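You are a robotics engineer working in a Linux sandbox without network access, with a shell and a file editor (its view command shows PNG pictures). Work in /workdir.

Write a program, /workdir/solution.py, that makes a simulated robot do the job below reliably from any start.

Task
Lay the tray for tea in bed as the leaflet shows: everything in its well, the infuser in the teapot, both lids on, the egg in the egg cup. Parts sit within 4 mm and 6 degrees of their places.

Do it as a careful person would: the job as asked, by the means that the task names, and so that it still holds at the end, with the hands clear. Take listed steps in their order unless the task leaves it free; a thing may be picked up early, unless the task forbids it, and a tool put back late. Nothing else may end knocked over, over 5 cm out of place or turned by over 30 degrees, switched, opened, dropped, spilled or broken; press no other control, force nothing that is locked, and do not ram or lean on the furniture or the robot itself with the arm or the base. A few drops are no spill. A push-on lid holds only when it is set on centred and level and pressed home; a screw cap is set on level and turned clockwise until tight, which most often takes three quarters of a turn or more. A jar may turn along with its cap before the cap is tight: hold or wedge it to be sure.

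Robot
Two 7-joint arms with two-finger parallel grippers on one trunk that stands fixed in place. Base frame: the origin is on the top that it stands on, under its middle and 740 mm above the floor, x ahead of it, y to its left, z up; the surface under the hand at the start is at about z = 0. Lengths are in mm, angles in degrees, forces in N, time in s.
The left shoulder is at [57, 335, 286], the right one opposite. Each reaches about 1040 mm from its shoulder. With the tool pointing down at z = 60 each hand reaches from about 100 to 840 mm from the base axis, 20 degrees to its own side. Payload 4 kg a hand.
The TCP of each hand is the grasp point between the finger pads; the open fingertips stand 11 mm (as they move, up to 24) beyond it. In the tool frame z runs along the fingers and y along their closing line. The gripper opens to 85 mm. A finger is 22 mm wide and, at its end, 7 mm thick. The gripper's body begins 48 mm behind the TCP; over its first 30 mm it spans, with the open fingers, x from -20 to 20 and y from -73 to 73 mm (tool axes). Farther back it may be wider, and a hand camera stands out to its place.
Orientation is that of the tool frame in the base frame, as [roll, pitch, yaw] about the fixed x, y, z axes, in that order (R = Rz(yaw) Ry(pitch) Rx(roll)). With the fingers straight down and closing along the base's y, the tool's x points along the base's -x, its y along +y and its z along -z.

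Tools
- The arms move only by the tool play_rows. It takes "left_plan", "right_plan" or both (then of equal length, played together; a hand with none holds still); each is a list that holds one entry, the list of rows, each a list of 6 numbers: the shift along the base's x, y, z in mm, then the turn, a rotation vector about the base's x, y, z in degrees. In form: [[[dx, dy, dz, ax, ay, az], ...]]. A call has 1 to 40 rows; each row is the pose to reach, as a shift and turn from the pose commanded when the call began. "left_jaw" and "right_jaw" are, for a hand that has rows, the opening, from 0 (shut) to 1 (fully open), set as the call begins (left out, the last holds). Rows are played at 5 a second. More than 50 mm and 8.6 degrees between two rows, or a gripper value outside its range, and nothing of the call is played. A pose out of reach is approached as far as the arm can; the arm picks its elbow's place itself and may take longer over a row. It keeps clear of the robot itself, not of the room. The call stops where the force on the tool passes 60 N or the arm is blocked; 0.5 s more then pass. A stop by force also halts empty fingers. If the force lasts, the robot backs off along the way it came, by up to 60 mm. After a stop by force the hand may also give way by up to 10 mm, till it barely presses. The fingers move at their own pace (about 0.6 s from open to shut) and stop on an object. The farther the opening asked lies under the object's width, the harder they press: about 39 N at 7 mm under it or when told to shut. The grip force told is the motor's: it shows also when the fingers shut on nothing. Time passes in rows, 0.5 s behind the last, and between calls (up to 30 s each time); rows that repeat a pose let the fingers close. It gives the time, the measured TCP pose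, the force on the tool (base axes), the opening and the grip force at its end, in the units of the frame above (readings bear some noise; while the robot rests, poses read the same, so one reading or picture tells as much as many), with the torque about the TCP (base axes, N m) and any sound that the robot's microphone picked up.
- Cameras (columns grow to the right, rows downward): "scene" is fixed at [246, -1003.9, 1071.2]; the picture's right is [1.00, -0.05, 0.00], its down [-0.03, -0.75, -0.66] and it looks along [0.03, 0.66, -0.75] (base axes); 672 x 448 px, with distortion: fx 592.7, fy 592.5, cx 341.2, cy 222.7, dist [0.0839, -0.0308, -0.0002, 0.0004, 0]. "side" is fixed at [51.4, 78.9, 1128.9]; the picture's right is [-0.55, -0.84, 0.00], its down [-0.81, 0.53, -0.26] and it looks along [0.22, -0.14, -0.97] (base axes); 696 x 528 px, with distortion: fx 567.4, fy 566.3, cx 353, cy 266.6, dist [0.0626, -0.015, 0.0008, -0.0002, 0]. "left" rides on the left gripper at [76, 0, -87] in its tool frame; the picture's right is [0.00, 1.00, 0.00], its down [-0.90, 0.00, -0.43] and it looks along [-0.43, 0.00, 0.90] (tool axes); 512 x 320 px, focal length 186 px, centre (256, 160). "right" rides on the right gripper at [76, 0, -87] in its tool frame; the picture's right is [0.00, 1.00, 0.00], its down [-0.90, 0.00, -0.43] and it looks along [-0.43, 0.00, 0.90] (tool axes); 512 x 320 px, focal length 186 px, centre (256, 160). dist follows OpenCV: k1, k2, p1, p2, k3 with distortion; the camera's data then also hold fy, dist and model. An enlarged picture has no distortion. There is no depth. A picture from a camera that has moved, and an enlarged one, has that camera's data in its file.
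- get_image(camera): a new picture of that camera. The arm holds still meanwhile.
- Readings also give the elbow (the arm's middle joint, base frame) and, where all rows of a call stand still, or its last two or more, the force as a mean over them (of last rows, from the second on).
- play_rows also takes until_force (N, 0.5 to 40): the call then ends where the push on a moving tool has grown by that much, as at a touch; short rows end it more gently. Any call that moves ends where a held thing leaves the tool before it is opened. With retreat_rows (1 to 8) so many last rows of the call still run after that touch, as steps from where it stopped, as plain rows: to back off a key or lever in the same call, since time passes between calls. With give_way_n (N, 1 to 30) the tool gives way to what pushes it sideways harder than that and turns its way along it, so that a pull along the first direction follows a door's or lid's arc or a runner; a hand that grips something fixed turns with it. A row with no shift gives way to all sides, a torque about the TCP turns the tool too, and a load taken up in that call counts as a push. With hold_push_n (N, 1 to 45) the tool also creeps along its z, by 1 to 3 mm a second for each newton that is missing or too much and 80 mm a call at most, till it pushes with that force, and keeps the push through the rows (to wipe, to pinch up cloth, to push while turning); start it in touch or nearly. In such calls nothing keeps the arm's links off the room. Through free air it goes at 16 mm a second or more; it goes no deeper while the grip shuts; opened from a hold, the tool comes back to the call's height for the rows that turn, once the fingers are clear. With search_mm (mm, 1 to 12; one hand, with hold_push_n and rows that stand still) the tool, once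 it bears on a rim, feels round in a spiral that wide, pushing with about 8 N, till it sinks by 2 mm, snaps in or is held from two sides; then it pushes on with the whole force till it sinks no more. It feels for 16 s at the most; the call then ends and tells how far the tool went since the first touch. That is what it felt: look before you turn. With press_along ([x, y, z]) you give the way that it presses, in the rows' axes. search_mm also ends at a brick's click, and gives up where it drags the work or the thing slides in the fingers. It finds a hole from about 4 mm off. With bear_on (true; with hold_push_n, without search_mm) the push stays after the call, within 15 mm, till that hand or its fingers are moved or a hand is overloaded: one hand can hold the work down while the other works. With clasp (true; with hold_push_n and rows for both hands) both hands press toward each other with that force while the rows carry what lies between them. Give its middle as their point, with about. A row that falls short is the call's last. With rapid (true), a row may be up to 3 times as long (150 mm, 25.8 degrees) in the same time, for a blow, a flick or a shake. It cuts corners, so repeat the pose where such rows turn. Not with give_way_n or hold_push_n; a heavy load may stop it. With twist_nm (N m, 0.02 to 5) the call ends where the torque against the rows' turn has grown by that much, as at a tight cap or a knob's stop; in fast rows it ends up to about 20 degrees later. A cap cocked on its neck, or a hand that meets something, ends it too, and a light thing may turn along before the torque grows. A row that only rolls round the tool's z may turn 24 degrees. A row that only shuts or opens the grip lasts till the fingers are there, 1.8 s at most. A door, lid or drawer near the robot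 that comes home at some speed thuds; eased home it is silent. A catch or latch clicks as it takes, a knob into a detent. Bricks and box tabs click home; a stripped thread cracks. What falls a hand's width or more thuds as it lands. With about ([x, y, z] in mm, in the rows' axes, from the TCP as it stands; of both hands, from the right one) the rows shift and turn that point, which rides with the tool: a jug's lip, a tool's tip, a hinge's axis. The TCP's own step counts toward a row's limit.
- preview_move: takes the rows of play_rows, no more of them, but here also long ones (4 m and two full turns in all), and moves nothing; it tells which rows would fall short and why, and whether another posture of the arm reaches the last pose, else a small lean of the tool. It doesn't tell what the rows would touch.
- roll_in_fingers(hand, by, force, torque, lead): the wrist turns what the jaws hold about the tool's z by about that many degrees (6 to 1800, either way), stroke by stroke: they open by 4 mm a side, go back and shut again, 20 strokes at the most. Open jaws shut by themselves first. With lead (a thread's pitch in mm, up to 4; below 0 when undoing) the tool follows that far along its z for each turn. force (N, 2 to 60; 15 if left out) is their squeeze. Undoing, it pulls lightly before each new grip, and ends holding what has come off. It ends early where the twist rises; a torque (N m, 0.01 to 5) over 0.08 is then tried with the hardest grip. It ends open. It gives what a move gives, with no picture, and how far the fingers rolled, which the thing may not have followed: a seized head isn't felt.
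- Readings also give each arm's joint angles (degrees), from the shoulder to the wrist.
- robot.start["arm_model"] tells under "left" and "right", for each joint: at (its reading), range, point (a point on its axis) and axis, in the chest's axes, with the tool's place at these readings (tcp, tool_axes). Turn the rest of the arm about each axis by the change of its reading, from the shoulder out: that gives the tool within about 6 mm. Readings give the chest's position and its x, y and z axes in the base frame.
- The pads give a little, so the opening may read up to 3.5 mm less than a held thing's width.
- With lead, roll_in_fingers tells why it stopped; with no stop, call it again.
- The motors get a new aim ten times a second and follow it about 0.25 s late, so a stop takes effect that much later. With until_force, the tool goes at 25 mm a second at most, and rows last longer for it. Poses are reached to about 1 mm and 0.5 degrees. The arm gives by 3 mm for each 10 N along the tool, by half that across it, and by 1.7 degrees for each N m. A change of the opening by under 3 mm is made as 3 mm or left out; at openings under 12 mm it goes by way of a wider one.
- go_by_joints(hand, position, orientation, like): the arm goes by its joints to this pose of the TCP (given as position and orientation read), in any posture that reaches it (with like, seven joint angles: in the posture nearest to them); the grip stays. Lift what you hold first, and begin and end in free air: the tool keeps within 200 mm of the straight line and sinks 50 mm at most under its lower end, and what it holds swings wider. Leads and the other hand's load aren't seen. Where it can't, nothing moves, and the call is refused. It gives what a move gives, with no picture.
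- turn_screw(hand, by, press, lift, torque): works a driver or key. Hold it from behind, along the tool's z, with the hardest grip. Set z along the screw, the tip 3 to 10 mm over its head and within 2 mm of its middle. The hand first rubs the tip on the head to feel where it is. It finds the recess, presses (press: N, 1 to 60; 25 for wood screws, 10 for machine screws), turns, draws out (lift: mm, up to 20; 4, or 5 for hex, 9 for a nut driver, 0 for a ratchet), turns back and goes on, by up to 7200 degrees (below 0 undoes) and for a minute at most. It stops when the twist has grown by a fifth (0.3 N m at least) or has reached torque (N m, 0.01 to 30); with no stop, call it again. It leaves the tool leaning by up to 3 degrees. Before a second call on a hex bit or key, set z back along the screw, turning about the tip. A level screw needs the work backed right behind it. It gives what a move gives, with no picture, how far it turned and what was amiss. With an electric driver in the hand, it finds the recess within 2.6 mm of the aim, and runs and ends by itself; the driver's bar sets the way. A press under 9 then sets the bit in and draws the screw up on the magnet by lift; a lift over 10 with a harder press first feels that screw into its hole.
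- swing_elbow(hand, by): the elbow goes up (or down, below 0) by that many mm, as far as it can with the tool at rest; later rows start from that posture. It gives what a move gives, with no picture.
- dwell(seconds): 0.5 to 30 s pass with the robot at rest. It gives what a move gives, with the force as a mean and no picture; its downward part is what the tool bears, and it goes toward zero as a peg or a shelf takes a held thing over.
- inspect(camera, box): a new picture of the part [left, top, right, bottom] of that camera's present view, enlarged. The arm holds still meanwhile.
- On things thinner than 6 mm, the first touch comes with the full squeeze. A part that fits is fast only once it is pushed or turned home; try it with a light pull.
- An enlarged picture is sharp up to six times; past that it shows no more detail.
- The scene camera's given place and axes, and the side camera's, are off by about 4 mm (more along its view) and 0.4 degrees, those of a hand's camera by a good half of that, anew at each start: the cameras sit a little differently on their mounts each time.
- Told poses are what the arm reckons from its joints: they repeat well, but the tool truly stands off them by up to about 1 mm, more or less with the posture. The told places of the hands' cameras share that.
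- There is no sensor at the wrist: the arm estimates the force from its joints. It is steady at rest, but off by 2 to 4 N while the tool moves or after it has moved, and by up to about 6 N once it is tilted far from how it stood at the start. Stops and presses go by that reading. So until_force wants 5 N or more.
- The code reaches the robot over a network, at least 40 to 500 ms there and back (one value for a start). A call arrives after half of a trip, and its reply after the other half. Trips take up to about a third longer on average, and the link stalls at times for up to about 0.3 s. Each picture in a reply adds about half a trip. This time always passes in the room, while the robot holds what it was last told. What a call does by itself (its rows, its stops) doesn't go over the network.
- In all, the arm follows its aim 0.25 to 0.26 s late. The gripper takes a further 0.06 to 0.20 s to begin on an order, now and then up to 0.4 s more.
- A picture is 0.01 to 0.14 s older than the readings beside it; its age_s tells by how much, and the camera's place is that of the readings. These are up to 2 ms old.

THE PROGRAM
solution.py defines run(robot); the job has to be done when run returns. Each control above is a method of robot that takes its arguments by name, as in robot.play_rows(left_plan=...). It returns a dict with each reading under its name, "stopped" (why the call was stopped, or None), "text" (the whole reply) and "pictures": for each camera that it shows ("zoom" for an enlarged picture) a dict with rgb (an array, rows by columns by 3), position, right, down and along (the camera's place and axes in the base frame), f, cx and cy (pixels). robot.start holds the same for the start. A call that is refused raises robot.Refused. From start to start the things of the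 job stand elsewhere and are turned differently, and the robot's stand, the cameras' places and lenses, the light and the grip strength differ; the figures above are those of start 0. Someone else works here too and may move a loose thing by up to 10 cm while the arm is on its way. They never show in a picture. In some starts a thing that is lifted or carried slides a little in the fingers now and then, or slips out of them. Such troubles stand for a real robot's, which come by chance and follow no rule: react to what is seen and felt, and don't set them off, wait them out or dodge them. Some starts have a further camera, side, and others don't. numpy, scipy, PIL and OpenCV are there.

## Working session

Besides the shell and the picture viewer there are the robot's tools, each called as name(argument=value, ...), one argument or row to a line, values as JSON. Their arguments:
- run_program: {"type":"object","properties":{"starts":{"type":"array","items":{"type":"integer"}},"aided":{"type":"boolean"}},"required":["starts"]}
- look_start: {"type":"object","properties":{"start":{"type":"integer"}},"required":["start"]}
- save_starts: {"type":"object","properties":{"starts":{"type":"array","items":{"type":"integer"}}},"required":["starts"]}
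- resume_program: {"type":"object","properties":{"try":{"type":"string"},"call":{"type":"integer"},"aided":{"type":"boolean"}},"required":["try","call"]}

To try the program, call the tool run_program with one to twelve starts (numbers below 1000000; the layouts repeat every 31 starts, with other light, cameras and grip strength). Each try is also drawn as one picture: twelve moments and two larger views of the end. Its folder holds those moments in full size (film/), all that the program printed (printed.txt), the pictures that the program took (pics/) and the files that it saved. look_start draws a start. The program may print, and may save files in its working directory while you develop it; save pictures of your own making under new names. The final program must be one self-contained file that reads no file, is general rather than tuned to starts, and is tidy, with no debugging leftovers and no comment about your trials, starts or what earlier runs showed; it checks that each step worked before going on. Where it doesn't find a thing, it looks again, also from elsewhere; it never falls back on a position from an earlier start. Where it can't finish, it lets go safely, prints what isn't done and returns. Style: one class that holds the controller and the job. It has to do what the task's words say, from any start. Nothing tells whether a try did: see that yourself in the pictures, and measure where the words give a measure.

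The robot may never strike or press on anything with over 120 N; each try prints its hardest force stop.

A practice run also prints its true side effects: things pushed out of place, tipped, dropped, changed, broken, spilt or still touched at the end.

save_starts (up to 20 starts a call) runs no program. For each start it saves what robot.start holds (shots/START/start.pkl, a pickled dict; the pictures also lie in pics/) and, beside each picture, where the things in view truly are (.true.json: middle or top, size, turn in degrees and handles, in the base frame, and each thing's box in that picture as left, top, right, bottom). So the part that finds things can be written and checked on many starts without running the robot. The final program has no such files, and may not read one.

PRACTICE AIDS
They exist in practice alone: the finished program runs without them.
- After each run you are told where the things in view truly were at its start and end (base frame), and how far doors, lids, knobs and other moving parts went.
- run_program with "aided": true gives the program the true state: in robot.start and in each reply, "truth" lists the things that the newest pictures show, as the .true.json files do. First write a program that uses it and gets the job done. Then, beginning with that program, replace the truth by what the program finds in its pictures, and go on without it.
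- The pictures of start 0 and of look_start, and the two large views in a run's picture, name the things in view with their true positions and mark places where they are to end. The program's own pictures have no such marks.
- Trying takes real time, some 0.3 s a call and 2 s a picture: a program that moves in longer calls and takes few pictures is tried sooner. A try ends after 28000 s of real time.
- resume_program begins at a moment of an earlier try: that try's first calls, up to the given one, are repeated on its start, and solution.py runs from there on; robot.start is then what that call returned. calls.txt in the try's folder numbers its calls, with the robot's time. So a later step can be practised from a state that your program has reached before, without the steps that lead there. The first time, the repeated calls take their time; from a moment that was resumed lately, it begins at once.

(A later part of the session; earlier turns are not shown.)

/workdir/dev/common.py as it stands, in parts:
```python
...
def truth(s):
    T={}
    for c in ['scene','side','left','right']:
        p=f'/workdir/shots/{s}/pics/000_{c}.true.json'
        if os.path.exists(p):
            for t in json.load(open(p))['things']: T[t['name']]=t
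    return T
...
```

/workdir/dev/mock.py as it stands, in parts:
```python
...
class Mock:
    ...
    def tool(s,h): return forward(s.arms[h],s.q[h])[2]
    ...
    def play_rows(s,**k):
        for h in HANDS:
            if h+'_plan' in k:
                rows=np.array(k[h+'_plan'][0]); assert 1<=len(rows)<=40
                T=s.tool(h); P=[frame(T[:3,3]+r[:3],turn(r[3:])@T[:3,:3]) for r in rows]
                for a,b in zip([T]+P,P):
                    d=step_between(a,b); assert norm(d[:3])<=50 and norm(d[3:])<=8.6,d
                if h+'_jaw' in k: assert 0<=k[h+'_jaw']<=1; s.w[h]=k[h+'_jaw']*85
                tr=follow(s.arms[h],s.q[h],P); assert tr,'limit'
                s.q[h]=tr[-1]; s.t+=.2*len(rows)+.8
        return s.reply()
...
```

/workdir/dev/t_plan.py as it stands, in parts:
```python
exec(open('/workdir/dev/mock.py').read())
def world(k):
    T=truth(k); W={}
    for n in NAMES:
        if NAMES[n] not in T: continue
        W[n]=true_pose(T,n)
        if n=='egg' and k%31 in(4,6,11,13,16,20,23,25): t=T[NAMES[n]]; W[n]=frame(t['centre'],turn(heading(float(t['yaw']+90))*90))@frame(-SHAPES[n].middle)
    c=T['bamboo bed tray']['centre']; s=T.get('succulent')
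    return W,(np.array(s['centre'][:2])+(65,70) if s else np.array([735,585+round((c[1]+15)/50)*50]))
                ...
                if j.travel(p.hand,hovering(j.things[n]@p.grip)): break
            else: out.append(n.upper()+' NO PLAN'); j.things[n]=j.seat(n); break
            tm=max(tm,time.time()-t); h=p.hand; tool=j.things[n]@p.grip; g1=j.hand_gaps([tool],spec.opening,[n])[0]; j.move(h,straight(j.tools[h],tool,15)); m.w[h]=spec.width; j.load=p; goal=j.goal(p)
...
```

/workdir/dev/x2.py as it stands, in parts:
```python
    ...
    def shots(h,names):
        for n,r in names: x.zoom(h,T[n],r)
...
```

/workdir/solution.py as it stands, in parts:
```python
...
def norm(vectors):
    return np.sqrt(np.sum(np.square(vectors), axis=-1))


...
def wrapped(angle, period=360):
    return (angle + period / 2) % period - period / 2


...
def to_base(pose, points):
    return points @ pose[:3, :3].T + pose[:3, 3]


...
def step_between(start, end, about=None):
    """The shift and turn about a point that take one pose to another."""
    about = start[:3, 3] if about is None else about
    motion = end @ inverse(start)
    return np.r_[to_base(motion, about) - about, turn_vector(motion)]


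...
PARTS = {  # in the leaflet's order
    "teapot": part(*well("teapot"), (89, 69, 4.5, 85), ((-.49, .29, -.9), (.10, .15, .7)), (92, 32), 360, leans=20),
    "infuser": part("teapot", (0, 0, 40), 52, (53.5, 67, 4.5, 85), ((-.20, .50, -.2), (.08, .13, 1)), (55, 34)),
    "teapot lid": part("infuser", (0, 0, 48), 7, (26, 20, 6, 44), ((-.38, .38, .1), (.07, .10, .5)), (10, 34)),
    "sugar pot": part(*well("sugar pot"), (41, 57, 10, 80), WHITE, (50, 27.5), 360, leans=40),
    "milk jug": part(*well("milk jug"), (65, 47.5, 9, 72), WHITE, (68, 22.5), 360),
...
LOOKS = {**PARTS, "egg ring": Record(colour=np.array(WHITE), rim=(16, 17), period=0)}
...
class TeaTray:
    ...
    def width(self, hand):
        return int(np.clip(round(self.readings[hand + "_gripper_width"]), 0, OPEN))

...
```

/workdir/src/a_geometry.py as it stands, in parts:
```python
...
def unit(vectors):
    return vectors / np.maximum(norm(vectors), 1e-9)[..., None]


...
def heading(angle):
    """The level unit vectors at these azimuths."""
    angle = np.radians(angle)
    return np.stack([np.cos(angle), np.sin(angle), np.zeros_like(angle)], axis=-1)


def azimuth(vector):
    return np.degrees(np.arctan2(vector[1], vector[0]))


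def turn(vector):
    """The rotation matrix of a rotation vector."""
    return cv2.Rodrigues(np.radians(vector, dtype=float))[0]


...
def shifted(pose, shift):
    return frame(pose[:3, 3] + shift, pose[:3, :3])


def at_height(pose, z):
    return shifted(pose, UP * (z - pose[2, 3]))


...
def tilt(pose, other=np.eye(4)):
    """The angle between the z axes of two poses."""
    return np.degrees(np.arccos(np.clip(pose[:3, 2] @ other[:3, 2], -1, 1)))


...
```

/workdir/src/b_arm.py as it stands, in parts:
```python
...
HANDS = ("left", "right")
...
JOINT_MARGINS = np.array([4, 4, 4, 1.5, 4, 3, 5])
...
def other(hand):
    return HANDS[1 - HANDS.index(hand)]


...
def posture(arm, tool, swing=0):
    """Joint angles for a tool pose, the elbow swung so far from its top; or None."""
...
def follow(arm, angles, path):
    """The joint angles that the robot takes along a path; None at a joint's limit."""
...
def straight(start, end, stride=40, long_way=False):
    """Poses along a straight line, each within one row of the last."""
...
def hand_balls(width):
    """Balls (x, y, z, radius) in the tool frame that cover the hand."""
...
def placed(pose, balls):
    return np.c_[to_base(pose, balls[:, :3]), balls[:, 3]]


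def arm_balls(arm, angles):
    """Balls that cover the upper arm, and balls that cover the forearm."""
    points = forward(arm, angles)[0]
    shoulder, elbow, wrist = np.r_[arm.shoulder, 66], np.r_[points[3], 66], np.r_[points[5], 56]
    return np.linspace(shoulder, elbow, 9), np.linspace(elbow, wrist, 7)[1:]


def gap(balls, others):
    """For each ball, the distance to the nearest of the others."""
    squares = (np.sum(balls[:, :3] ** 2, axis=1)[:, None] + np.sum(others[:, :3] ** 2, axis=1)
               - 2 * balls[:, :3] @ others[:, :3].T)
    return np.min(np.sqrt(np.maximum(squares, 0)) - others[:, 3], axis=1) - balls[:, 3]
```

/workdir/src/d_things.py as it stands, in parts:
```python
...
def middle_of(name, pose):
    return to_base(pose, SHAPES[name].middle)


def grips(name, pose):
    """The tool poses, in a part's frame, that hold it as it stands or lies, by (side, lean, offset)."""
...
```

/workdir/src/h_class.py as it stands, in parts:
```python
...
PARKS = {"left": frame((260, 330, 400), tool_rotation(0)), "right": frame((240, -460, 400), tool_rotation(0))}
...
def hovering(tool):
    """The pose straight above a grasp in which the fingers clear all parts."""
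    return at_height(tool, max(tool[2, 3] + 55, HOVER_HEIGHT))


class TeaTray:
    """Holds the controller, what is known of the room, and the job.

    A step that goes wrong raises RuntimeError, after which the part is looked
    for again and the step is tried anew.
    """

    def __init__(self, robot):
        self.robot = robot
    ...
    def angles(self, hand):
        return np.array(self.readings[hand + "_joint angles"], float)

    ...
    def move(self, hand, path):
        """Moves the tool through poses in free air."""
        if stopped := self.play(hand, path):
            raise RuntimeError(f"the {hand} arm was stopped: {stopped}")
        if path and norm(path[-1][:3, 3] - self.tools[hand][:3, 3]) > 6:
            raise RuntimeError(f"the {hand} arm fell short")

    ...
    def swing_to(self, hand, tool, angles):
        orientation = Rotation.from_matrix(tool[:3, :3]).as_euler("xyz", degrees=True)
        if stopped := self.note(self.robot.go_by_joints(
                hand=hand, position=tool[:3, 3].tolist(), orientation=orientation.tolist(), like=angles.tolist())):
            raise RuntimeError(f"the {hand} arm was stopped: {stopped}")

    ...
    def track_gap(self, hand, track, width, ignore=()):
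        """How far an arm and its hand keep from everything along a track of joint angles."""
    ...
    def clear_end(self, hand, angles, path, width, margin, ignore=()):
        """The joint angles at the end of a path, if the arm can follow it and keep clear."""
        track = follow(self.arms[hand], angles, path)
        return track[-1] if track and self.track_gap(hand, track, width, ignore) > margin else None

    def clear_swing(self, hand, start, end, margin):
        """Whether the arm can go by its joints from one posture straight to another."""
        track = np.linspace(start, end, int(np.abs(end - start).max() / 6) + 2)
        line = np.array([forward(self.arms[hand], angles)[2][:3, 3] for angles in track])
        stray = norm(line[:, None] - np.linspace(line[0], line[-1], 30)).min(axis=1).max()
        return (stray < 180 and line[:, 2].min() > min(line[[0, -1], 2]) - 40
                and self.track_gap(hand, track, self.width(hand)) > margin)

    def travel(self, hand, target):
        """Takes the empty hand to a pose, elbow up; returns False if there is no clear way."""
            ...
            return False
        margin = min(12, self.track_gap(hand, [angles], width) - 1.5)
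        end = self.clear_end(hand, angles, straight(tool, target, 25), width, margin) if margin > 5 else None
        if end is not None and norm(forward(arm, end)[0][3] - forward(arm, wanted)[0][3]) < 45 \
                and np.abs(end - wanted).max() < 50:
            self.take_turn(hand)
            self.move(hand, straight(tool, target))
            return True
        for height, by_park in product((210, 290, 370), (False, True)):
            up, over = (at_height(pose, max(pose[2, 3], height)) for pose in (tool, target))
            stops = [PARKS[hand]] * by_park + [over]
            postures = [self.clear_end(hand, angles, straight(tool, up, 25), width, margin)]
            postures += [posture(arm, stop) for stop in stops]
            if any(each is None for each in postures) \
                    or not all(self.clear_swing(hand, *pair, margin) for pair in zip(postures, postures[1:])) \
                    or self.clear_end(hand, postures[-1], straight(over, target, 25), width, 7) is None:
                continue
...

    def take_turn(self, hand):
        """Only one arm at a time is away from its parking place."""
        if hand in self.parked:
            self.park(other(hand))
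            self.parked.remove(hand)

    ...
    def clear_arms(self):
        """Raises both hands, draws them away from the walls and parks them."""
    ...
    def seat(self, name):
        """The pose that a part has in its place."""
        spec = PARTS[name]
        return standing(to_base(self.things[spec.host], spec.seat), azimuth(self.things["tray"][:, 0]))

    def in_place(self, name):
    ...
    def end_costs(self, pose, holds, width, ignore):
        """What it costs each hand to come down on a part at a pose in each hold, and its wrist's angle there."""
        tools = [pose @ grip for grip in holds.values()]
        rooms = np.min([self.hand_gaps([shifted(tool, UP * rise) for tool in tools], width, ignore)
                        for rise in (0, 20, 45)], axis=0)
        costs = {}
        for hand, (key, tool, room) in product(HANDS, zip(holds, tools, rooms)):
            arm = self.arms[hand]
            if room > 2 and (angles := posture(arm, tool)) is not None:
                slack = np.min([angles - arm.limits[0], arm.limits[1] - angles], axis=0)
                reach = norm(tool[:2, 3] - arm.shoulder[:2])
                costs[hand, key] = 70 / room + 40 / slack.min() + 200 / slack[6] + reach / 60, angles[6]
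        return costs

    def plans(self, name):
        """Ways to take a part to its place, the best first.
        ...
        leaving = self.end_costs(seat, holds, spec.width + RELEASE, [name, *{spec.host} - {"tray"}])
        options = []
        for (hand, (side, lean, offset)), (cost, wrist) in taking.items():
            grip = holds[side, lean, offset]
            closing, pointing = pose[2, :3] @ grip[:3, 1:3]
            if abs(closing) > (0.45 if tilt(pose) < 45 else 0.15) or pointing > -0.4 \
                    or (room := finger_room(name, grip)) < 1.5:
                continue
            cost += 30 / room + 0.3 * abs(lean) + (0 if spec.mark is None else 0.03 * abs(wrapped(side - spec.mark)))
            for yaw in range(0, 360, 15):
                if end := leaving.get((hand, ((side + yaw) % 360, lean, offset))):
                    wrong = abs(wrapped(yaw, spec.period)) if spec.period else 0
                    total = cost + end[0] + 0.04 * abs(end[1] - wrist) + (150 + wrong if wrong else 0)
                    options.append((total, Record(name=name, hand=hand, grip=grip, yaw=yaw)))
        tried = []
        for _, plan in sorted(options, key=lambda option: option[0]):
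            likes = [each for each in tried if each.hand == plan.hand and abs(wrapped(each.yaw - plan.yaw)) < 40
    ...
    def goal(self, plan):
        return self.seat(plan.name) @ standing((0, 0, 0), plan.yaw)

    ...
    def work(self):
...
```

```bash
cd /workdir && python - <<'E'
s=open('dev/mock.py').read()
s=s.replace("""                tr=follow(s.arms[h],s.q[h],P); assert tr,'limit'
""","""                keep=JOINT_MARGINS.copy(); JOINT_MARGINS[:]=0; tr=follow(s.arms[h],s.q[h],[q for a,b in zip([T]+P,P) for q in straight(a,b,20)]); JOINT_MARGINS[:]=keep; assert tr,'limit'
""")
open('dev/mock.py','w').write(s)
E
(python dev/t_plan.py $(seq 4 9) > /tmp/p1.txt 2>&1 &  python dev/t_plan.py $(seq 10 15) > /tmp/p2.txt 2>&1; wait); cat /tmp/p1.txt /tmp/p2.txt
cat > /tmp/e.py <<'E'
exec(open('/workdir/dev/t_plan.py').read().split('for k in map')[0])
for k in (4,6,11,13,16,20,23,25):
    T=truth(k); print(k,T['boiled egg']['centre'],T['boiled egg']['yaw'],{a:b for a,b in T['boiled egg'].items() if a not in('centre','yaw','name','box')})
for k in(16,23):
    W,c=world(k); print(k,c,{n:p[:3,3].round().astype(int).tolist() for n,p in W.items()})
E
python /tmp/e.py
```

```text
4 r l r/10 r r l/20 TIMER NO PLAN EGG CUP NO PLAN EGG NO PLAN r/10 | t 134 cpu 73 max 22.0
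5 r r r/10 r r l/10 l/10 l l/40 l | t 159 cpu 12 max 2.1
6 r l/10 r r/20 r(58,6) SUGAR LID NO PLAN l/10 l/10 EGG NO PLAN l | t 153 cpu 17 max 4.1
7 r r/30 r/10 r r l l/10 l l/20 l | t 168 cpu 27 max 16.6
8 r/10 r r/10 r r r l/10 l/10 l/30 l | t 183 cpu 13 max 2.2
9 r l r/20 r r l l/10 l/10 l/30 l | t 176 cpu 15 max 2.3
10 r l r/20 r r l/30 l/10 l l/10 l | t 181 cpu 15 max 2.0
11 r l r r/30 r/10(8,6) l/10 l/10 l/20 EGG NO PLAN l | t 159 cpu 46 max 37.5
12 r r/30 r r/10 r r/10 l l/10 l l | t 172 cpu 17 max 6.0
13 r r r/10 r/40 r r l r l/45(5,27)^160 l | t 193 cpu 13 max 2.0
14 r r r/20 r/10 r/20 l/20 TIMER NO PLAN EGG CUP NO PLAN EGG NO PLAN CUP NO PLAN | t 104 cpu 92 max 0.8
15 r l/20 r r r SUGAR LID NO PLAN l/10 l l/20 l | t 176 cpu 14 max 3.4
4 [292.0, 463.0, 19.0] -99.0 {'size': [42.0, 40.0, 54.0], 'tilt': 98, 'foot_top_z': [-4.0, 43.0]}
6 [253.0, 434.0, 21.0] -168.0 {'size': [42.0, 40.0, 54.0], 'tilt': 76, 'foot_top_z': [-14.0, 55.0]}
11 [407.0, 399.0, 19.0] 147.0 {'size': [42.0, 40.0, 54.0], 'tilt': 98, 'foot_top_z': [-10.0, 49.0]}
13 [351.0, 347.0, 19.0] 6.0 {'size': [42.0, 40.0, 54.0], 'tilt': 98, 'foot_top_z': [-4.0, 43.0]}
16 [386.0, 439.0, 21.0] 178.0 {'size': [42.0, 40.0, 54.0], 'tilt': 76, 'foot_top_z': [-14.0, 55.0]}
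20 [226.0, 453.0, 19.0] 149.0 {'size': [42.0, 40.0, 54.0], 'tilt': 98, 'foot_top_z': [-13.0, 52.0]}
23 [300.0, 420.0, 19.0] 112.0 {'size': [42.0, 40.0, 54.0], 'tilt': 98, 'foot_top_z': [-10.0, 49.0]}
25 [321.0, 500.0, 19.0] -1.0 {'size': [42.0, 40.0, 54.0], 'tilt': 98, 'foot_top_z': [-10.0, 49.0]}
16 [735 585] {'teapot': [389, -277, 8], 'infuser': [226, -290, 8], 'teapot lid': [127, -230, 0], 'sugar pot': [389, -474, 0], 'milk jug': [255, -422, 8], 'sugar lid': [205, 284, 6], 'timer': [298, 327, 8], 'egg cup': [337, 235, 9], 'egg': [414, 438, 21], 'cup': [413, 317, 8], 'tray': [313, -15, 0], 'leaflet': [598, 25, 1]}
23 [735. 585.] {'teapot': [389, -277, 8], 'infuser': [168, -297, 6], 'teapot lid': [126, -198, 1], 'sugar pot': [610, -282, 0], 'milk jug': [276, -436, 8], 'sugar lid': [187, 278, 6], 'timer': [288, 295, 8], 'egg cup': [318, 230, 8], 'egg': [311, 394, 19], 'cup': [390, 314, 8], 'tray': [313, -15, 0], 'leaflet': [595, -15, 0]}
```

```bash
cd /workdir && cat > dev/why.py <<'E'
exec(open('/workdir/dev/t_plan.py').read().split('for k in map')[0])
k=int(sys.argv[1]); n=sys.argv[2]
m=Mock(k); j=TeaTray(m); W,corner=world(k); j.clear_arms(); j.things.update(W); j.bounds=Record(far=corner[0],left=corner[1],right=corner[1]-1200)
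for q in PARTS:
    if q==n: break
    j.things[q]=j.seat(q)
print(corner,{q:p[:3,3].round().astype(int).tolist() for q,p in j.things.items() if q in(n,'tray','leaflet')})
spec=PARTS[n]; holds=grips(n,j.things[n]); a=j.end_costs(j.things[n],holds,spec.opening,[n]); b=j.end_costs(j.seat(n),holds,spec.width+RELEASE,[n,*{spec.host}-{'tray'}])
for nm,c in(('take',a),('leave',b)):
    for h in HANDS: print(nm,h,{l:[s for (hh,(s,ll,o)) in c if hh==h and ll==l] .__len__() for l in sorted({q[1] for q in holds})})
f=j.feasible; cnt=[0]
def feas(p):
    r=f(p); tool=j.things[n]@p.grip; q=posture(j.arms[p.hand],hovering(tool)); cnt[0]+=1
    if cnt[0]<9 or r:
        tr=None if q is None else follow(j.arms[p.hand],q,straight(hovering(tool),tool,15))
        print(p.hand,'side',round(azimuth(tool[:,0])),'lean',round(180-tilt(tool)),'yaw',p.yaw,r,None if q is None else q.round(),tr and round(j.track_gap(p.hand,tr,spec.opening,[n])),posture(j.arms[p.hand],j.goal(p)@p.grip).round())
    return r
j.feasible=feas
for i,p in enumerate(j.plans(n)):
    print('travel',j.travel(p.hand,hovering(j.things[n]@p.grip)))
    if i>1: break
E
python dev/why.py 4 timer; python dev/why.py 16 "sugar lid"
```

```text
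[735 585] {'timer': [299, 310, 8], 'tray': [346, -11, 0], 'leaflet': [602, -23, 0]}
take left {-30: 15, -20: 15, -10: 15, 0: 23, 10: 13, 20: 12, 30: 11}
take right {-30: 12, -20: 13, -10: 16, 0: 23, 10: 17, 20: 14, 30: 13}
leave left {-30: 15, -20: 19, -10: 23, 0: 23, 10: 22, 20: 16, 30: 14}
leave right {-30: 22, -20: 24, -10: 23, 0: 23, 10: 22, 20: 22, 30: 22}
left side 7 lean 10 yaw 240 True [  3.  13.   0. 127.  -2.  50.  -8.] 29 [ 52.  26.  -0. 121.   9.  41.  30.]
travel True
left side 22 lean 10 yaw 240 True [ -0.  12.  -0. 128.  -5.  50. -18.] 26 [ 50.  27.   0. 119.   6.  43.  20.]
travel True
left side 37 lean 10 yaw 240 True [ -3.  11.  -0. 129.  -8.  48. -29.] 25 [ 48.  27.   0. 118.   3.  44.  10.]
travel True
[735 585] {'sugar lid': [205, 284, 6], 'tray': [313, -15, 0], 'leaflet': [598, 25, 1]}
take left {-30: 8, -20: 6, -10: 0, 0: 0, 10: 0, 20: 0, 30: 0}
take right {-30: 11, -20: 14, -10: 17, 0: 20, 10: 22, 20: 14, 30: 11}
leave left {-30: 20, -20: 23, -10: 23, 0: 23, 10: 23, 20: 22, 30: 20}
leave right {-30: 19, -20: 23, -10: 23, 0: 23, 10: 23, 20: 20, 30: 16}
right side 97 lean 0 yaw 120 False [77. 52. -0. 56. -0. 72. 20.] -21 [ 30.  26.  -0. 120.  -0.  34.  30.]
right side 97 lean 0 yaw 105 False [77. 52. -0. 56. -0. 72. 20.] -21 [ 30.  26.  -0. 120.  -0.  34.  15.]
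right side 67 lean 0 yaw 120 False [ 77.  52.  -0.  56.  -0.  72. -10.] -21 [ 30.  26.  -0. 120.  -0.  34.   0.]
right side 67 lean 0 yaw 135 False [ 77.  52.  -0.  56.  -0.  72. -10.] -21 [ 30.  26.  -0. 120.  -0.  34.  15.]
right side 97 lean 0 yaw 150 False [77. 52. -0. 56. -0. 72. 20.] -21 [ 30.  26.  -0. 120.  -0.  34.  60.]
right side 67 lean 0 yaw 165 False [ 77.  52.  -0.  56.  -0.  72. -10.] -21 [ 30.  26.  -0. 120.  -0.  34.  45.]
right side 7 lean 0 yaw 105 False [ 77.  52.  -0.  56.  -0.  72. -70.] -21 [ 30.  26.  -0. 120.  -0.  34. -75.]
right side -8 lean 0 yaw 105 False [ 77.  52.  -0.  56.  -0.  72. -85.] -21 [ 30.  26.  -0. 120.  -0.  34. -90.]
```

```bash
cd /workdir && python - <<'E'
s=open('src/h_class.py').read()
s=s.replace("""                costs[hand, key] = 70 / room + 40 / slack.min() + 200 / slack[6] + reach / 60, angles[6]
""","""                links = np.vstack(arm_balls(arm, angles))[2:]
                x, y, _, radius = links.T
                apart = min(gap(np.vstack([links, placed(tool, hand_balls(85)[-13:])]), self.resting[other(hand)]).min(),
                            np.min([self.bounds.far - x, self.bounds.left - y] - radius))
                if apart > 8:
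                    cost = 70 / room + 100 / apart + 25 / slack.min() + 200 / slack[6] + reach / 60
                    costs[hand, key] = cost, angles[6]
""").replace("0.3 * abs(lean) + (0 if","0.35 * abs(lean) + (0 if")
open('src/h_class.py','w').write(s)
s=open('dev/t_plan.py').read()
s=s.replace("else: out.append(n.upper()+' NO PLAN');","else: out.append(n.upper()+' NO PLAN'+(' %s %s'%(j.tools[h][:3,3].round(),j.angles(h).round()) if os.environ.get('V') else ''));")
s=s.replace("turn(heading(float(t['yaw']+90))*90))","turn(heading(float(t['yaw']+float(os.environ.get('E',90))))*t['tilt']))")
open('dev/t_plan.py','w').write(s)
E
(V=1 python dev/t_plan.py 4 6 11 15 > /tmp/p1.txt 2>&1 & V=1 python dev/t_plan.py 14 16 20 23 > /tmp/p2.txt 2>&1; wait); cat /tmp/p1.txt /tmp/p2.txt
```

```text
4 r l r/10 r r l/10 l/10 l EGG NO PLAN [280.  19. 140.] [ 39.  24. -21. 113.  12.  45. -22.] l | t 160 cpu 13 max 2.1
6 r r/30 r r/20 r(58,6) l/20(5,23) TIMER NO PLAN [ 378. -155.  147.] [ 52.  64. -19.  34.  16. 104.  -3.] l EGG NO PLAN [247.  15. 140.] [ 28.  28. -43. 115.  25.  47.  35.] l | t 141 cpu 50 max 23.5
11 r l r r/30 r/10(8,6) l/10 l l/20 EGG NO PLAN [244. -37. 140.] [ 55.  34. -32. 104.  41.  63.  41.] l | t 162 cpu 18 max 7.9
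15 r r/30 r r r r/30^160 l/10 l l/20 l | t 197 cpu 30 max 19.1
14 r r r/20 r r/20 l/20 TIMER NO PLAN [ 401. -153.  147.] [ 53.  66. -23.  31.  24. 105.  10.] EGG CUP NO PLAN [ 401. -153.  147.] [ 53.  66. -23.  31.  24. 105.  10.] EGG NO PLAN [ 401. -153.  147.] [ 53.  66. -23.  31.  24. 105.  10.] CUP NO PLAN [ 401. -153.  147.] [ 53.  66. -23.  31.  24. 105.  10.] | t 104 cpu 128 max 1.0
16 r l l/10 r r/10 l/20 TIMER NO PLAN [ 378. -155.  147.] [ 53.  64. -19.  34.  16. 103.  -3.] l EGG NO PLAN [247.  15. 140.] [ 38.  24. -27. 115.  15.  45. -30.] l | t 141 cpu 25 max 5.2
20 r l r/20 r r l l/10 l EGG NO PLAN [267.  15. 140.] [ 48.  23. -12. 113.   6.  44. -21.] l | t 163 cpu 5 max 0.9
23 r r/30 l r/40^160 r/10 l/30 TIMER NO PLAN [ 373. -159.  146.] [ 62.  67. -23.  32.  37. 108.  33.] l EGG NO PLAN [247.  15. 140.] [ 29.  27. -41. 115.  24.  47.  21.] l | t 150 cpu 24 max 5.3
```

```bash
cd /workdir && python - <<'E'
s=open('src/h_class.py').read()
a=s.index("        for height, by_park in product((210, 290, 370)"); b=s.index("    def take_turn(")
s=s[:a]+'''        exits = [(gate, end) for gate in gates(arm, tool)
                 if (end := self.clear_end(hand, angles, straight(tool, gate, 25), width, margin)) is not None]
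        entries = [(gate, start) for gate in gates(arm, target) if (start := posture(arm, gate)) is not None
                   and self.clear_end(hand, start, straight(gate, target, 25), width, 7) is not None]
        parking = PARKS[hand], posture(arm, PARKS[hand])
        routes = sorted(product(exits, entries), key=lambda route: route[0][0][2, 3] + route[1][0][2, 3])
        for route in routes[:16] + [(leave, parking, enter) for leave, enter in routes[:16]]:
            if all(self.clear_swing(hand, start[1], end[1], margin) for start, end in zip(route, route[1:])):
                self.take_turn(hand)
                if route[0][0] is not tool:
                    self.move(hand, straight(tool, route[0][0]))
                for stop, like in route[1:]:
                    self.swing_to(hand, stop, like)
                if route[-1][0] is not target:
                    self.move(hand, straight(self.tools[hand], target))
                return True
        return False

'''+s[b:]
s=s.replace('''class TeaTray:''','''def gates(arm, tool):
    """High poses to leave a tool pose by, or to come to it by."""
    inward = unit((arm.shoulder - tool[:3, 3]) * (1, 1, 0))
    higher = [shifted(at_height(tool, z), inward * pull) for z, pull in (
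        (210, 0), (215, 90), (220, -70), (290, 0), (295, 130), (370, 0)) if z > tool[2, 3] + 15]
    return [tool] * int(tool[2, 3] >= 195) + higher


class TeaTray:''')
open('src/h_class.py','w').write(s)
E
(V=1 python dev/t_plan.py 6 14  > /tmp/p1.txt 2>&1 & V=1 python dev/t_plan.py 16 23 > /tmp/p2.txt 2>&1; wait); cat /tmp/p1.txt /tmp/p2.txt; for e in 0 90 180 270; do E=$e python dev/why.py 20 egg | head -9; done
```

```text
6 r r/30 r r/20 r(58,6) r/10 l/10 l EGG NO PLAN [247.  15. 140.] [ 42.  23. -22. 115.  12.  44. -26.] l | t 155 cpu 19 max 7.2
14 r r r/20 r r/20 l/20 l/10 l l/20 l | t 162 cpu 12 max 2.0
16 r l l/10 r r/10 r/10 l/10 l EGG NO PLAN [247.  15. 140.] [ 42.  23. -22. 115.  12.  44. -27.] l | t 156 cpu 21 max 5.1
23 r r/30 l r/40^160 r/10 l/30 l/10 l EGG NO PLAN [247.  15. 140.] [ 47.  22. -16. 115.   9.  44. -23.] l | t 167 cpu 17 max 8.6
[735. 585.] {'egg': [211, 429, 23], 'tray': [334, -12, 0], 'leaflet': [601, 0, 0]}
take left {-65: 0, -55: 0, -45: 0, -35: 0, 35: 0, 45: 0, 55: 0, 65: 0}
take right {-65: 0, -55: 0, -45: 0, -35: 0, 35: 0, 45: 0, 55: 0, 65: 0}
leave left {-65: 0, -55: 5, -45: 6, -35: 10, 35: 10, 45: 6, 55: 5, 65: 4}
leave right {-65: 0, -55: 2, -45: 3, -35: 11, 35: 11, 45: 3, 55: 0, 65: 1}
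[735. 585.] {'egg': [250, 438, 23], 'tray': [334, -12, 0], 'leaflet': [601, 0, 0]}
take left {-65: 0, -55: 0, -45: 0, -35: 0, 35: 0, 45: 0, 55: 0, 65: 0}
take right {-65: 0, -55: 0, -45: 0, -35: 0, 35: 0, 45: 0, 55: 0, 65: 0}
leave left {-65: 0, -55: 5, -45: 6, -35: 10, 35: 10, 45: 6, 55: 5, 65: 4}
leave right {-65: 0, -55: 2, -45: 3, -35: 11, 35: 11, 45: 3, 55: 0, 65: 1}
[735. 585.] {'egg': [241, 477, 23], 'tray': [334, -12, 0], 'leaflet': [601, 0, 0]}
take left {-65: 0, -55: 0, -45: 0, -35: 0, 35: 0, 45: 0, 55: 0, 65: 0}
take right {-65: 0, -55: 0, -45: 0, -35: 0, 35: 0, 45: 0, 55: 0, 65: 0}
leave left {-65: 0, -55: 5, -45: 6, -35: 10, 35: 10, 45: 6, 55: 5, 65: 4}
leave right {-65: 0, -55: 2, -45: 3, -35: 11, 35: 11, 45: 3, 55: 0, 65: 1}
[735. 585.] {'egg': [202, 468, 23], 'tray': [334, -12, 0], 'leaflet': [601, 0, 0]}
take left {-65: 0, -55: 0, -45: 0, -35: 0, 35: 0, 45: 0, 55: 0, 65: 1}
take right {-65: 0, -55: 0, -45: 0, -35: 0, 35: 0, 45: 0, 55: 0, 65: 0}
leave left {-65: 0, -55: 5, -45: 6, -35: 10, 35: 10, 45: 6, 55: 5, 65: 4}
leave right {-65: 0, -55: 2, -45: 3, -35: 11, 35: 11, 45: 3, 55: 0, 65: 1}
left side -31 lean 33 yaw 165 True [ -6.  23.  -0. 128.  22.  59.  20.] 8 [  90.   65.    0.   86.   39.   87. -161.]
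travel True
left side -31 lean 33 yaw 195 True [ -6.  23.  -0. 128.  22.  59.  20.] 8 [  77.   72.    0.   63.   24.  106. -161.]
travel True
```

```bash
cd /workdir && cat > dev/harness.py <<'E'


def run(robot):
    import sys,json,time,traceback,pickle; out=sys.stdout; sys.stdout=open("log.txt","w",buffering=1); np.set_printoptions(precision=1,suppress=True,linewidth=190)
    N={'teapot':'small green teapot','infuser':'steel infuser','teapot lid':'green teapot lid','sugar pot':'white sugar pot','milk jug':'white milk jug','sugar lid':'white sugar lid','timer':'red sand timer','egg cup':'blue egg cup','egg':'boiled egg','cup':'yellow cup','tray':'bamboo bed tray','leaflet':'tea tray leaflet'}
    T={}; shots=[]; calls=[0]
    class Proxy:
        def __getattr__(s,k):
            f=getattr(robot,k)
            if k in('start','Refused'): return f
            def g(**a):
                r=f(**a); calls[0]+=1
                for t in r.get('truth') or []: T[t['name']]=t
                if r.get('stopped') or 'microphone' in r.get('text','') : print('      ! #%d'%calls[0],str(r.get('stopped'))[:110],[l[:150] for l in r['text'].split('\n') if 'microphone' in l or 'sound' in l])
                return r
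            return g
    job=TeaTray(Proxy())
    def err(n):
        t=T.get(N.get(n))
        if not t or n not in job.things: return ''
        p=job.things[n]; c=to_base(p,np.array([0,{'milk jug':9,'cup':14.5}.get(n,0),t['size'][2]/2]))
        return 'ERR %s yaw %.1f ttilt %s'%(c-t['centre'],wrapped(azimuth(p[:,0])-t['yaw'],getattr(LOOKS.get(n),'period',360) or 1e-3),t.get('tilt',0))
    def wrap(k,after=None):
        f=getattr(job,k)
        def g(*a,**kw):
            if not after: print('%5.0f #%d p%d %s %s'%(job.readings['time'],calls[0],len(shots),k,' '.join(x for x in a if isinstance(x,str))))
            r=f(*a,**kw)
            if after: after(r,*a)
            return r
        setattr(job,k,g)
    for k in('lay','search','study','pick','carry','put','release','put_back','recover','review'): wrap(k)
    wrap('picture',lambda v,*a:shots.append(dict(hand=v.hand,width=job.width(v.hand),things=dict(job.things),camera=v.camera,robot=v.robot,balance=v.balance.copy(),truth=dict(T))))
    last=[None]; m0=measure
    def m1(*a,**k): last[0]=m0(*a,**k); return last[0]
    globals()['measure']=m1
    def obs(r,n,*a):
        p=job.things[n]; s=last[0]; ok=n in PARTS and PARTS[n].host in job.things
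        print('        p%d %s %s s%.2f c%.2f n%d tilt %.1f %s %s'%(len(shots)-1,n,'ok' if r else 'UNSEEN',s.score,s.colour,s.count,tilt(p),'off %s'%step_between(job.seat(n),p,middle_of(n,p))[[0,1,2,5]] if ok and norm((job.seat(n)-p)[:2,3])<25 else p[:3,3],err(n)),'?'*(n in job.unsure))
    wrap('observe',obs)
    wrap('spot',lambda r,names,*a:print('      spot',list(names)[:2],r,'lost',job.lost,[n for n in names if n not in job.things]))
    wrap('survey',lambda r:print(job.readings['time'],job.bounds,err('tray'),err('leaflet'),err('egg'),T.get('succulent',{}).get('centre'),[step_between(np.eye(4),m) for m in job.mounts.values()]))
    wrap('set_jaw',lambda r,h,w:w<40 and job.load is None and print('      jaw',h,w,job.readings[h+'_gripper_width'],job.readings[h+'_grasp_force'],'lean %.0f'%(180-tilt(job.tools[h]))))
    try: job.work()
    except Exception: traceback.print_exc(file=sys.stdout); print('CRASH',file=out)
    print('end',job.readings['time'],'cpu %.0f'%time.process_time()); pickle.dump(shots,open('shots.pkl','wb'))
    print([n for n in PARTS if not job.in_place(n)],file=out)
E
cat > build.sh <<'E'
#!/bin/sh
cd /workdir; cat src/[a-h]_*.py $1 > solution.py; python -c "import solution"
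E
chmod +x build.sh; ./build.sh dev/harness.py
```

```text
(no output)
```

run_program(
  starts=[19],
  aided=true,
)

```text
start 19: the program ran to its end; ended at 1821 s after 838 calls; force stops 0; side effects: none; picture: runs/015_start19/film.png
truly, at the start (base frame, mm): bamboo bed tray middle [313.0, -15.0, 18.0], turned -90.0 degrees; small green teapot middle [389.0, -277.0, 54.0], turned 12.0 degrees; yellow cup middle [413.0, 279.0, 42.0], turned -11.0 degrees; white milk jug middle [621.0, -398.0, 34.0], turned 56.0 degrees; white sugar pot middle [356.0, -486.0, 25.0], turned 170.0 degrees; blue egg cup middle [320.0, 237.0, 31.0], turned 177.0 degrees; red sand timer middle [314.0, 310.0, 47.0], turned -98.0 degrees; steel infuser middle [489.0, -481.0, 28.0], turned -89.0 degrees; green teapot lid middle [242.0, -436.0, 24.0], turned -143.0 degrees; white sugar lid middle [292.0, 377.0, 24.0], turned -4.0 degrees; boiled egg middle [377.0, 424.0, 27.0], turned 54.0 degrees; white egg board middle [324.0, 297.0, 10.0], turned -93.0 degrees; tea tray leaflet middle [613.0, -32.0, 133.0], turned -92.0 degrees; white china board middle [347.0, -320.0, 4.0], turned 12.0 degrees
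truly, at the end (base frame, mm): bamboo bed tray middle [313.0, -15.0, 18.0], turned -90.0 degrees; small green teapot middle [359.0, 46.0, 52.0], turned -90.0 degrees; yellow cup middle [276.0, -103.0, 40.0], turned -90.0 degrees; white milk jug middle [388.0, -84.0, 40.0], turned -90.0 degrees; white sugar pot middle [375.0, -150.0, 31.0], turned -90.0 degrees; blue egg cup middle [247.0, 16.0, 29.0], turned 131.0 degrees; red sand timer middle [248.0, 100.0, 45.0], turned -89.0 degrees; steel infuser middle [361.0, 46.0, 74.0], turned -17.0 degrees; green teapot lid middle [267.0, -394.0, 24.0], turned -148.0 degrees; white sugar lid middle [376.0, -150.0, 65.0], turned -49.0 degrees; boiled egg middle [247.0, 16.0, 53.0], turned -21.0 degrees; white egg board middle [324.0, 297.0, 10.0], turned -93.0 degrees; white china board middle [347.0, -320.0, 4.0], turned 12.0 degrees
['teapot', 'infuser', 'teapot lid', 'milk jug', 'egg cup', 'egg']
```

```bash
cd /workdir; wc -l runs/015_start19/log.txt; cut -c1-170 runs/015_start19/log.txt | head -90
```

```text
430 runs/015_start19/log.txt
        p13 infuser ok s0.75 c0.89 n630 tilt 0.3 [ 489.7 -480.7    0.8] ERR [0.8 0.5 0.3] yaw -0.0 ttilt 0 
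        p13 sugar pot ok s0.72 c0.78 n483 tilt 0.7 [ 356.  -486.4    1.7] ERR [ 0.  -0.1  1.7] yaw -0.5 ttilt 0 
        p13 sugar lid ok s0.69 c0.91 n277 tilt 1.4 [291.9 378.    8.8] ERR [-0.2  0.7  0.3] yaw -0.0 ttilt 0 
        p13 cup ok s0.67 c0.62 n807 tilt 0.4 [410.3 264.5   8.7] ERR [ 0.  -0.5  0.7] yaw -0.2 ttilt 0 
        p13 teapot lid ok s0.63 c0.89 n421 tilt 1.0 [ 242.5 -435.6    9.8] ERR [0.2 0.3 1.3] yaw 0.0 ttilt 0 
        p13 teapot ok s0.62 c0.61 n805 tilt 0.1 [ 389.4 -276.7    9. ] ERR [0.3 0.3 1. ] yaw -0.0 ttilt 0 
        p13 timer ok s0.61 c0.86 n232 tilt 0.4 [314.4 310.2   7.9] ERR [ 0.2  0.2 -0.1] yaw 32.6 ttilt 0 
        p13 egg ring ok s0.58 c0.87 n345 tilt 6.6 [242.1 363.2   7.6]  
        p13 milk jug ok s0.56 c0.78 n506 tilt 0.2 [ 628.6 -402.9    2.9] ERR [0.2 0.3 2.9] yaw -0.1 ttilt 0 
        p13 egg cup ok s0.54 c0.67 n439 tilt 1.0 [321.5 237.8   7.1] ERR [ 1.1  0.7 -1.4] yaw -0.0 ttilt 0 
      spot ['teapot', 'infuser'] True lost set() []
73.0 namespace(far=np.float64(736.0), left=np.float64(584.0), right=np.float64(-616.0)) ERR [ 0.2 -0.2 -0.1] yaw -0.0 ttilt 0 ERR [-0.1  0.1 -0. ] yaw 0.4 ttilt 0 ERR [0.
   73 #33 p14 lay teapot
   73 #33 p14 pick teapot
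        p15 teapot ok s0.61 c0.68 n356 tilt 0.3 [ 388.9 -276.5    8.9] ERR [-0.1  0.7  0.9] yaw -0.1 ttilt 0 
        p16 teapot ok s0.62 c0.65 n354 tilt 0.2 [ 388.7 -276.3    8.9] ERR [-0.3  0.9  0.9] yaw -0.1 ttilt 0 
        p17 teapot ok s0.65 c0.65 n316 tilt 0.2 [ 388.8 -276.4    8.9] ERR [-0.2  0.7  0.9] yaw -0.2 ttilt 0 
      jaw right 0 69.5 36.8 lean 0
  107 #42 p18 carry 
  111 #43 p18 put 
        p19 teapot ok s0.64 c0.63 n280 tilt 0.3 off [ 1.3  0.2 48.9  0.3] ERR [ 0.7 -0.2  0.8] yaw 0.3 ttilt 0 
        p21 teapot ok s0.65 c0.55 n280 tilt 0.1 off [-0.   0.2 13.9  0.1] ERR [0.6 0.2 1. ] yaw 0.0 ttilt 0 
      ! #49 stopped in row 9 (right hand): the force on the tool changed by as much as was asked; the commanded pose now l []
        p22 teapot ok s0.65 c0.56 n284 tilt 0.2 off [-0.1 -0.3  0.8  0.1] ERR [ 0.9 -0.2  1. ] yaw -0.0 ttilt 0 
  117 #50 p23 release 
        p23 teapot ok s0.63 c0.61 n355 tilt 0.3 off [-0.4 -0.2  0.5  0.1] ERR [ 0.7 -0.1  0.7] yaw -0.0 ttilt 0 
  120 #53 p24 lay infuser
  120 #53 p24 pick infuser
        p25 infuser ok s0.76 c0.87 n214 tilt 0.5 [ 489.5 -480.1    0.2] ERR [ 0.7  0.9 -0.3] yaw -0.0 ttilt 0 
        p26 infuser ok s0.78 c0.83 n213 tilt 0.4 [ 489.5 -480.1    0.2] ERR [ 0.6  0.8 -0.3] yaw -0.0 ttilt 0 
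        p27 infuser ok s0.79 c0.81 n219 tilt 0.3 [ 489.5 -479.9   -0. ] ERR [ 0.6  1.1 -0.5] yaw 0.0 ttilt 0 
      jaw right 0 66.9 36.8 lean 1
  138 #64 p28 carry 
  143 #65 p28 put 
        p29 infuser ok s0.73 c0.72 n204 tilt 1.6 off [ -2.1   2.3  73.3 165. ] ERR [ 0.2  0.8 -0.4] yaw 0.0 ttilt 2 
        p29 teapot ok s0.60 c0.45 n202 tilt 0.1 off [ 0.6 -0.6  0.4  0.2] ERR [0.2 0.3 0.5] yaw 0.2 ttilt 0 
        p31 infuser ok s0.75 c0.74 n204 tilt 0.1 off [  0.3  -0.6  58.1 164.9] ERR [-0.2  0.7  0.1] yaw -0.0 ttilt 0 
        p31 teapot ok s0.60 c0.41 n188 tilt 0.2 off [ 0.7 -0.7  0.6  0. ] ERR [0.2 0.2 1. ] yaw 0.1 ttilt 0 
      ! #71 stopped in row 29 (right hand): the force on the tool changed by as much as was asked; the commanded pose now  []
        p32 infuser ok s0.74 c0.77 n152 tilt 0.7 off [ -0.6   0.4   0.1 164.9] ERR [-0.1 -0.  -0.5] yaw 0.0 ttilt 0 
  154 #72 p33 release 
        p33 infuser ok s0.79 c0.85 n183 tilt 0.7 off [ -1.9   0.3  -1.2 164.9] ERR [ 0.1  0.4 -0.7] yaw -0.0 ttilt 0 
  157 #75 p34 lay teapot lid
  157 #75 p34 pick teapot lid
        p35 teapot lid ok s0.67 c0.89 n164 tilt 1.6 [ 242.4 -435.7    8.4] ERR [ 0.6  0.7 -0.1] yaw -0.0 ttilt 0 
        p36 teapot lid ok s0.67 c0.76 n163 tilt 1.0 [ 242.2 -435.2    8.1] ERR [ 0.4  1.  -0.4] yaw 0.0 ttilt 0 
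        p37 teapot lid ok s0.67 c0.58 n145 tilt 0.4 [ 242.3 -435.4    8.5] ERR [ 0.3  0.7 -0. ] yaw 0.0 ttilt 0 
      jaw right 0 19.6 36.9 lean 10
  175 #85 p38 carry 
  179 #86 p38 put 
        p39 teapot lid ok s0.67 c0.60 n127 tilt 0.6 off [  0.5   0.1  28.9 180. ] ERR [-0.1  0.8  0.2] yaw 0.0 ttilt 0 
        p39 infuser ok s0.65 c0.77 n78 tilt 0.6 off [ -1.8  -0.2  -1.1 164.9] ERR [-0.1  0.8 -0.6] yaw 0.0 ttilt 0 
        p41 teapot lid ok s0.62 c0.59 n128 tilt 0.4 off [ -0.    0.1  13.3 180. ] ERR [0.2 0.8 0.6] yaw -0.0 ttilt 0 
        p41 infuser UNSEEN s0.79 c0.00 n51 tilt 0.6 off [ -1.8  -0.2  -1.1 164.9] ERR [-0.1  0.8 -0.6] yaw 0.0 ttilt 0 
teapot lid: the infuser isn't where it was
  182 #91 p42 recover 
  184 #92 p42 put_back 
      ! #94 stopped in row 18 (right hand): the force on the tool changed by as much as was asked; the commanded pose now  []
  192 #94 p42 release 
      jaw right 32 32.5 0.3 lean 9
        p42 teapot lid ok s0.67 c0.87 n162 tilt 1.5 [ 242.9 -435.7    8.6] ERR [1.1 0.7 0.1] yaw 0.0 ttilt 0 
  195 #97 p43 pick teapot lid
        p44 teapot lid ok s0.66 c0.90 n162 tilt 1.4 [ 242.9 -435.5    8. ] ERR [ 1.   0.9 -0.5] yaw 0.0 ttilt 0 
        p45 teapot lid ok s0.67 c0.79 n163 tilt 0.8 [ 242.9 -435.4    8.2] ERR [ 0.9  0.8 -0.3] yaw 0.0 ttilt 0 
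        p46 teapot lid ok s0.65 c0.60 n146 tilt 0.3 [ 242.9 -435.4    8.5] ERR [0.9 0.7 0. ] yaw 0.0 ttilt 0 
      jaw right 0 19.6 36.6 lean 10
  209 #107 p47 carry 
  214 #108 p47 put 
        p48 teapot lid ok s0.64 c0.52 n128 tilt 0.9 off [ -0.2   1.5  29.6 165.1] ERR [ 0.1  0.7 -0.1] yaw -0.0 ttilt 0 
        p48 infuser ok s0.67 c0.78 n80 tilt 0.6 off [ -1.7  -0.1  -1.1 164.9] ERR [-0.2  0.7 -0.7] yaw 0.0 ttilt 0 
        p50 teapot lid ok s0.62 c0.60 n127 tilt 0.5 off [ -0.1  -1.5  12.5 165.1] ERR [ 0.7  0.3 -0.1] yaw 0.0 ttilt 0 
        p50 infuser UNSEEN s0.80 c0.00 n49 tilt 0.6 off [ -1.7  -0.1  -1.1 164.9] ERR [-0.2  0.7 -0.7] yaw 0.0 ttilt 0 
teapot lid: the infuser isn't where it was
  218 #113 p51 recover 
  220 #114 p51 put_back 
      ! #116 stopped in row 18 (right hand): the force on the tool changed by as much as was asked; the commanded pose now  []
  228 #116 p51 release 
      jaw right 32 32.5 0.0 lean 10
        p51 teapot lid ok s0.66 c0.88 n162 tilt 1.7 [ 242.9 -435.     8.5] ERR [ 1.1  0.5 -0. ] yaw 0.0 ttilt 0 
  231 #119 p52 pick teapot lid
        p53 teapot lid ok s0.66 c0.90 n163 tilt 1.2 [ 243.  -435.1    8.2] ERR [ 1.1  0.2 -0.3] yaw -0.0 ttilt 0 
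        p54 teapot lid ok s0.66 c0.79 n163 tilt 0.8 [ 242.9 -434.7    8.4] ERR [ 1.   0.5 -0.1] yaw 0.0 ttilt 0 
        p55 teapot lid ok s0.65 c0.60 n145 tilt 0.3 [ 243.1 -435.     8.6] ERR [1.1 0.  0.1] yaw 0.0 ttilt 0 
      jaw right 0 19.6 36.6 lean 10
  244 #129 p56 carry 
  248 #130 p56 put 
        p57 teapot lid ok s0.64 c0.63 n122 tilt 0.6 off [  0.3  -0.4  24.  165.3] ERR [0.4 0.9 0.4] yaw -0.0 ttilt 1 
        p57 infuser ok s0.66 c0.77 n69 tilt 0.6 off [ -1.8   0.   -1.1 164.9] ERR [-0.1  0.6 -0.6] yaw 0.0 ttilt 0 
        p59 teapot lid ok s0.63 c0.60 n122 tilt 0.3 off [  0.3   0.4  12.6 165. ] ERR [-0.1  0.4 -0. ] yaw 0.0 ttilt 0 
        p59 infuser UNSEEN s0.68 c0.00 n53 tilt 0.6 off [ -1.8   0.   -1.1 164.9] ERR [-0.1  0.6 -0.6] yaw 0.0 ttilt 0 
```

```bash
cd /workdir && cat > dev/brief.sh <<'E'
#!/bin/sh
# condensed log: setbacks, unseen, releases
awk '/ release/{r=1} /UNSEEN|^[a-zA-Z]|spot|search|study|review/{print substr($0,1,150); next} /! #/{if($0!~/changed by as much/)print substr($0,1,170); next} /^ +p[0-9]/{if(r)print substr($0,7,130); r=0}' $1/log.txt
E
chmod +x dev/brief.sh; dev/brief.sh runs/015_start19 | awk 'NR>14' | grep -v "teapot lid\|infuser UNSEEN" | head -60
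```

```text
      ! #196 stopped in row 7 (right hand): the held thing left the tool; the commanded pose is now the measured one []
  p95 sugar pot ok s0.80 c0.73 n197 tilt 0.3 off [ 0.7  0.   0.3 -0. ] ERR [0.4 0.5 0.6] yaw 0.3 ttilt 0 ?
  390 #226 p96 study sugar pot
  p106 milk jug ok s0.62 c0.67 n243 tilt 0.3 off [-0.4 -0.   0.9  0.1] ERR [0.7 0.4 1.4] yaw 0.1 ttilt 0 
  p116 sugar lid ok s0.63 c0.90 n125 tilt 0.3 off [ 0.8  0.1 -0.7 45.1] ERR [ 0.1 -0.5  0. ] yaw -0.0 ttilt 0 
timer: things stand otherwise than planned
  p128 timer ok s0.58 c0.53 n148 tilt 0.1 off [ -0.1   0.1   0.7 120.6] ERR [ 0.6 -0.4  0.6] yaw 1.3 ttilt 0 
  p138 egg cup ok s0.71 c0.69 n199 tilt 0.2 off [-0.4  0.2  0.8 45. ] ERR [ 0.5  0.2 -0.2] yaw 0.0 ttilt 0 
  522 #318 p139 study egg
  p150 egg ok s0.83 c0.73 n51 tilt 1.7 off [ 0.4  0.8  0.7 15. ] ERR [ 1.2 -0.2  0.9] yaw 0.0 ttilt 0 ?
  567 #345 p151 study egg
  p162 cup ok s0.75 c0.55 n261 tilt 0.0 off [0.1 0.4 0.4 0. ] ERR [-0.2 -0.1  0.8] yaw -0.0 ttilt 0 
  608 #374 p163 review 
        p165 egg cup UNSEEN s0.59 c0.10 n359 tilt 0.2 off [-0.2  0.6 -0.  44.9] ERR [ 0.6 -0.9 -0.3] yaw -0.0 ttilt 0 
  618 #381 p166 search infuser
      spot ['infuser'] False lost {'infuser', 'egg cup'} []
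      spot ['infuser'] True lost {'egg cup'} []
infuser: no grasp takes it to its place
infuser: no grasp takes it to its place
infuser: no grasp takes it to its place
infuser: no grasp takes it to its place
infuser: no grasp takes it to its place
infuser: no grasp takes it to its place
  p178 timer ok s0.60 c0.58 n152 tilt 0.1 off [ -0.2  -0.1   1.2 119.7] ERR [-0.3 -0.2  0.6] yaw -1.3 ttilt 0 
  654 #408 p179 search egg cup
      spot ['egg cup'] False lost {'egg cup'} []
      spot ['egg cup'] False lost {'egg cup'} []
      spot ['egg cup'] False lost {'egg cup'} []
      spot ['egg cup'] True lost set() []
egg cup: no grasp takes it to its place
egg cup: no grasp takes it to its place
egg cup: no grasp takes it to its place
egg cup: no grasp takes it to its place
egg cup: no grasp takes it to its place
egg cup: no grasp takes it to its place
  720 #433 p191 review 
        p193 teapot UNSEEN s0.34 c0.15 n872 tilt 0.4 off [-0.4 -0.7  1.2 -0. ] ERR [ 0.3 -0.   0.6] yaw 0.0 ttilt 0 
  732 #439 p194 search teapot
      spot ['teapot'] False lost {'teapot'} []
      spot ['teapot'] False lost {'teapot'} []
      spot ['teapot'] False lost {'teapot'} []
      spot ['teapot'] False lost {'teapot'} []
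      spot ['teapot'] False lost {'teapot'} []
      spot ['teapot'] False lost {'teapot'} []
teapot: it wasn't found
  876 #495 p220 search teapot
      spot ['teapot'] False lost {'teapot'} []
      spot ['teapot'] False lost {'teapot'} []
      spot ['teapot'] False lost {'teapot'} []
      spot ['teapot'] False lost {'teapot'} []
      spot ['teapot'] False lost {'teapot'} []
      spot ['teapot'] False lost {'teapot'} []
teapot: it wasn't found
 1031 #551 p246 search teapot
      spot ['teapot'] False lost {'teapot'} []
      spot ['teapot'] False lost {'teapot'} []
      spot ['teapot'] False lost {'teapot'} []
      spot ['teapot'] False lost {'teapot'} []
      spot ['teapot'] False lost {'teapot'} []
      spot ['teapot'] False lost {'teapot'} []
```

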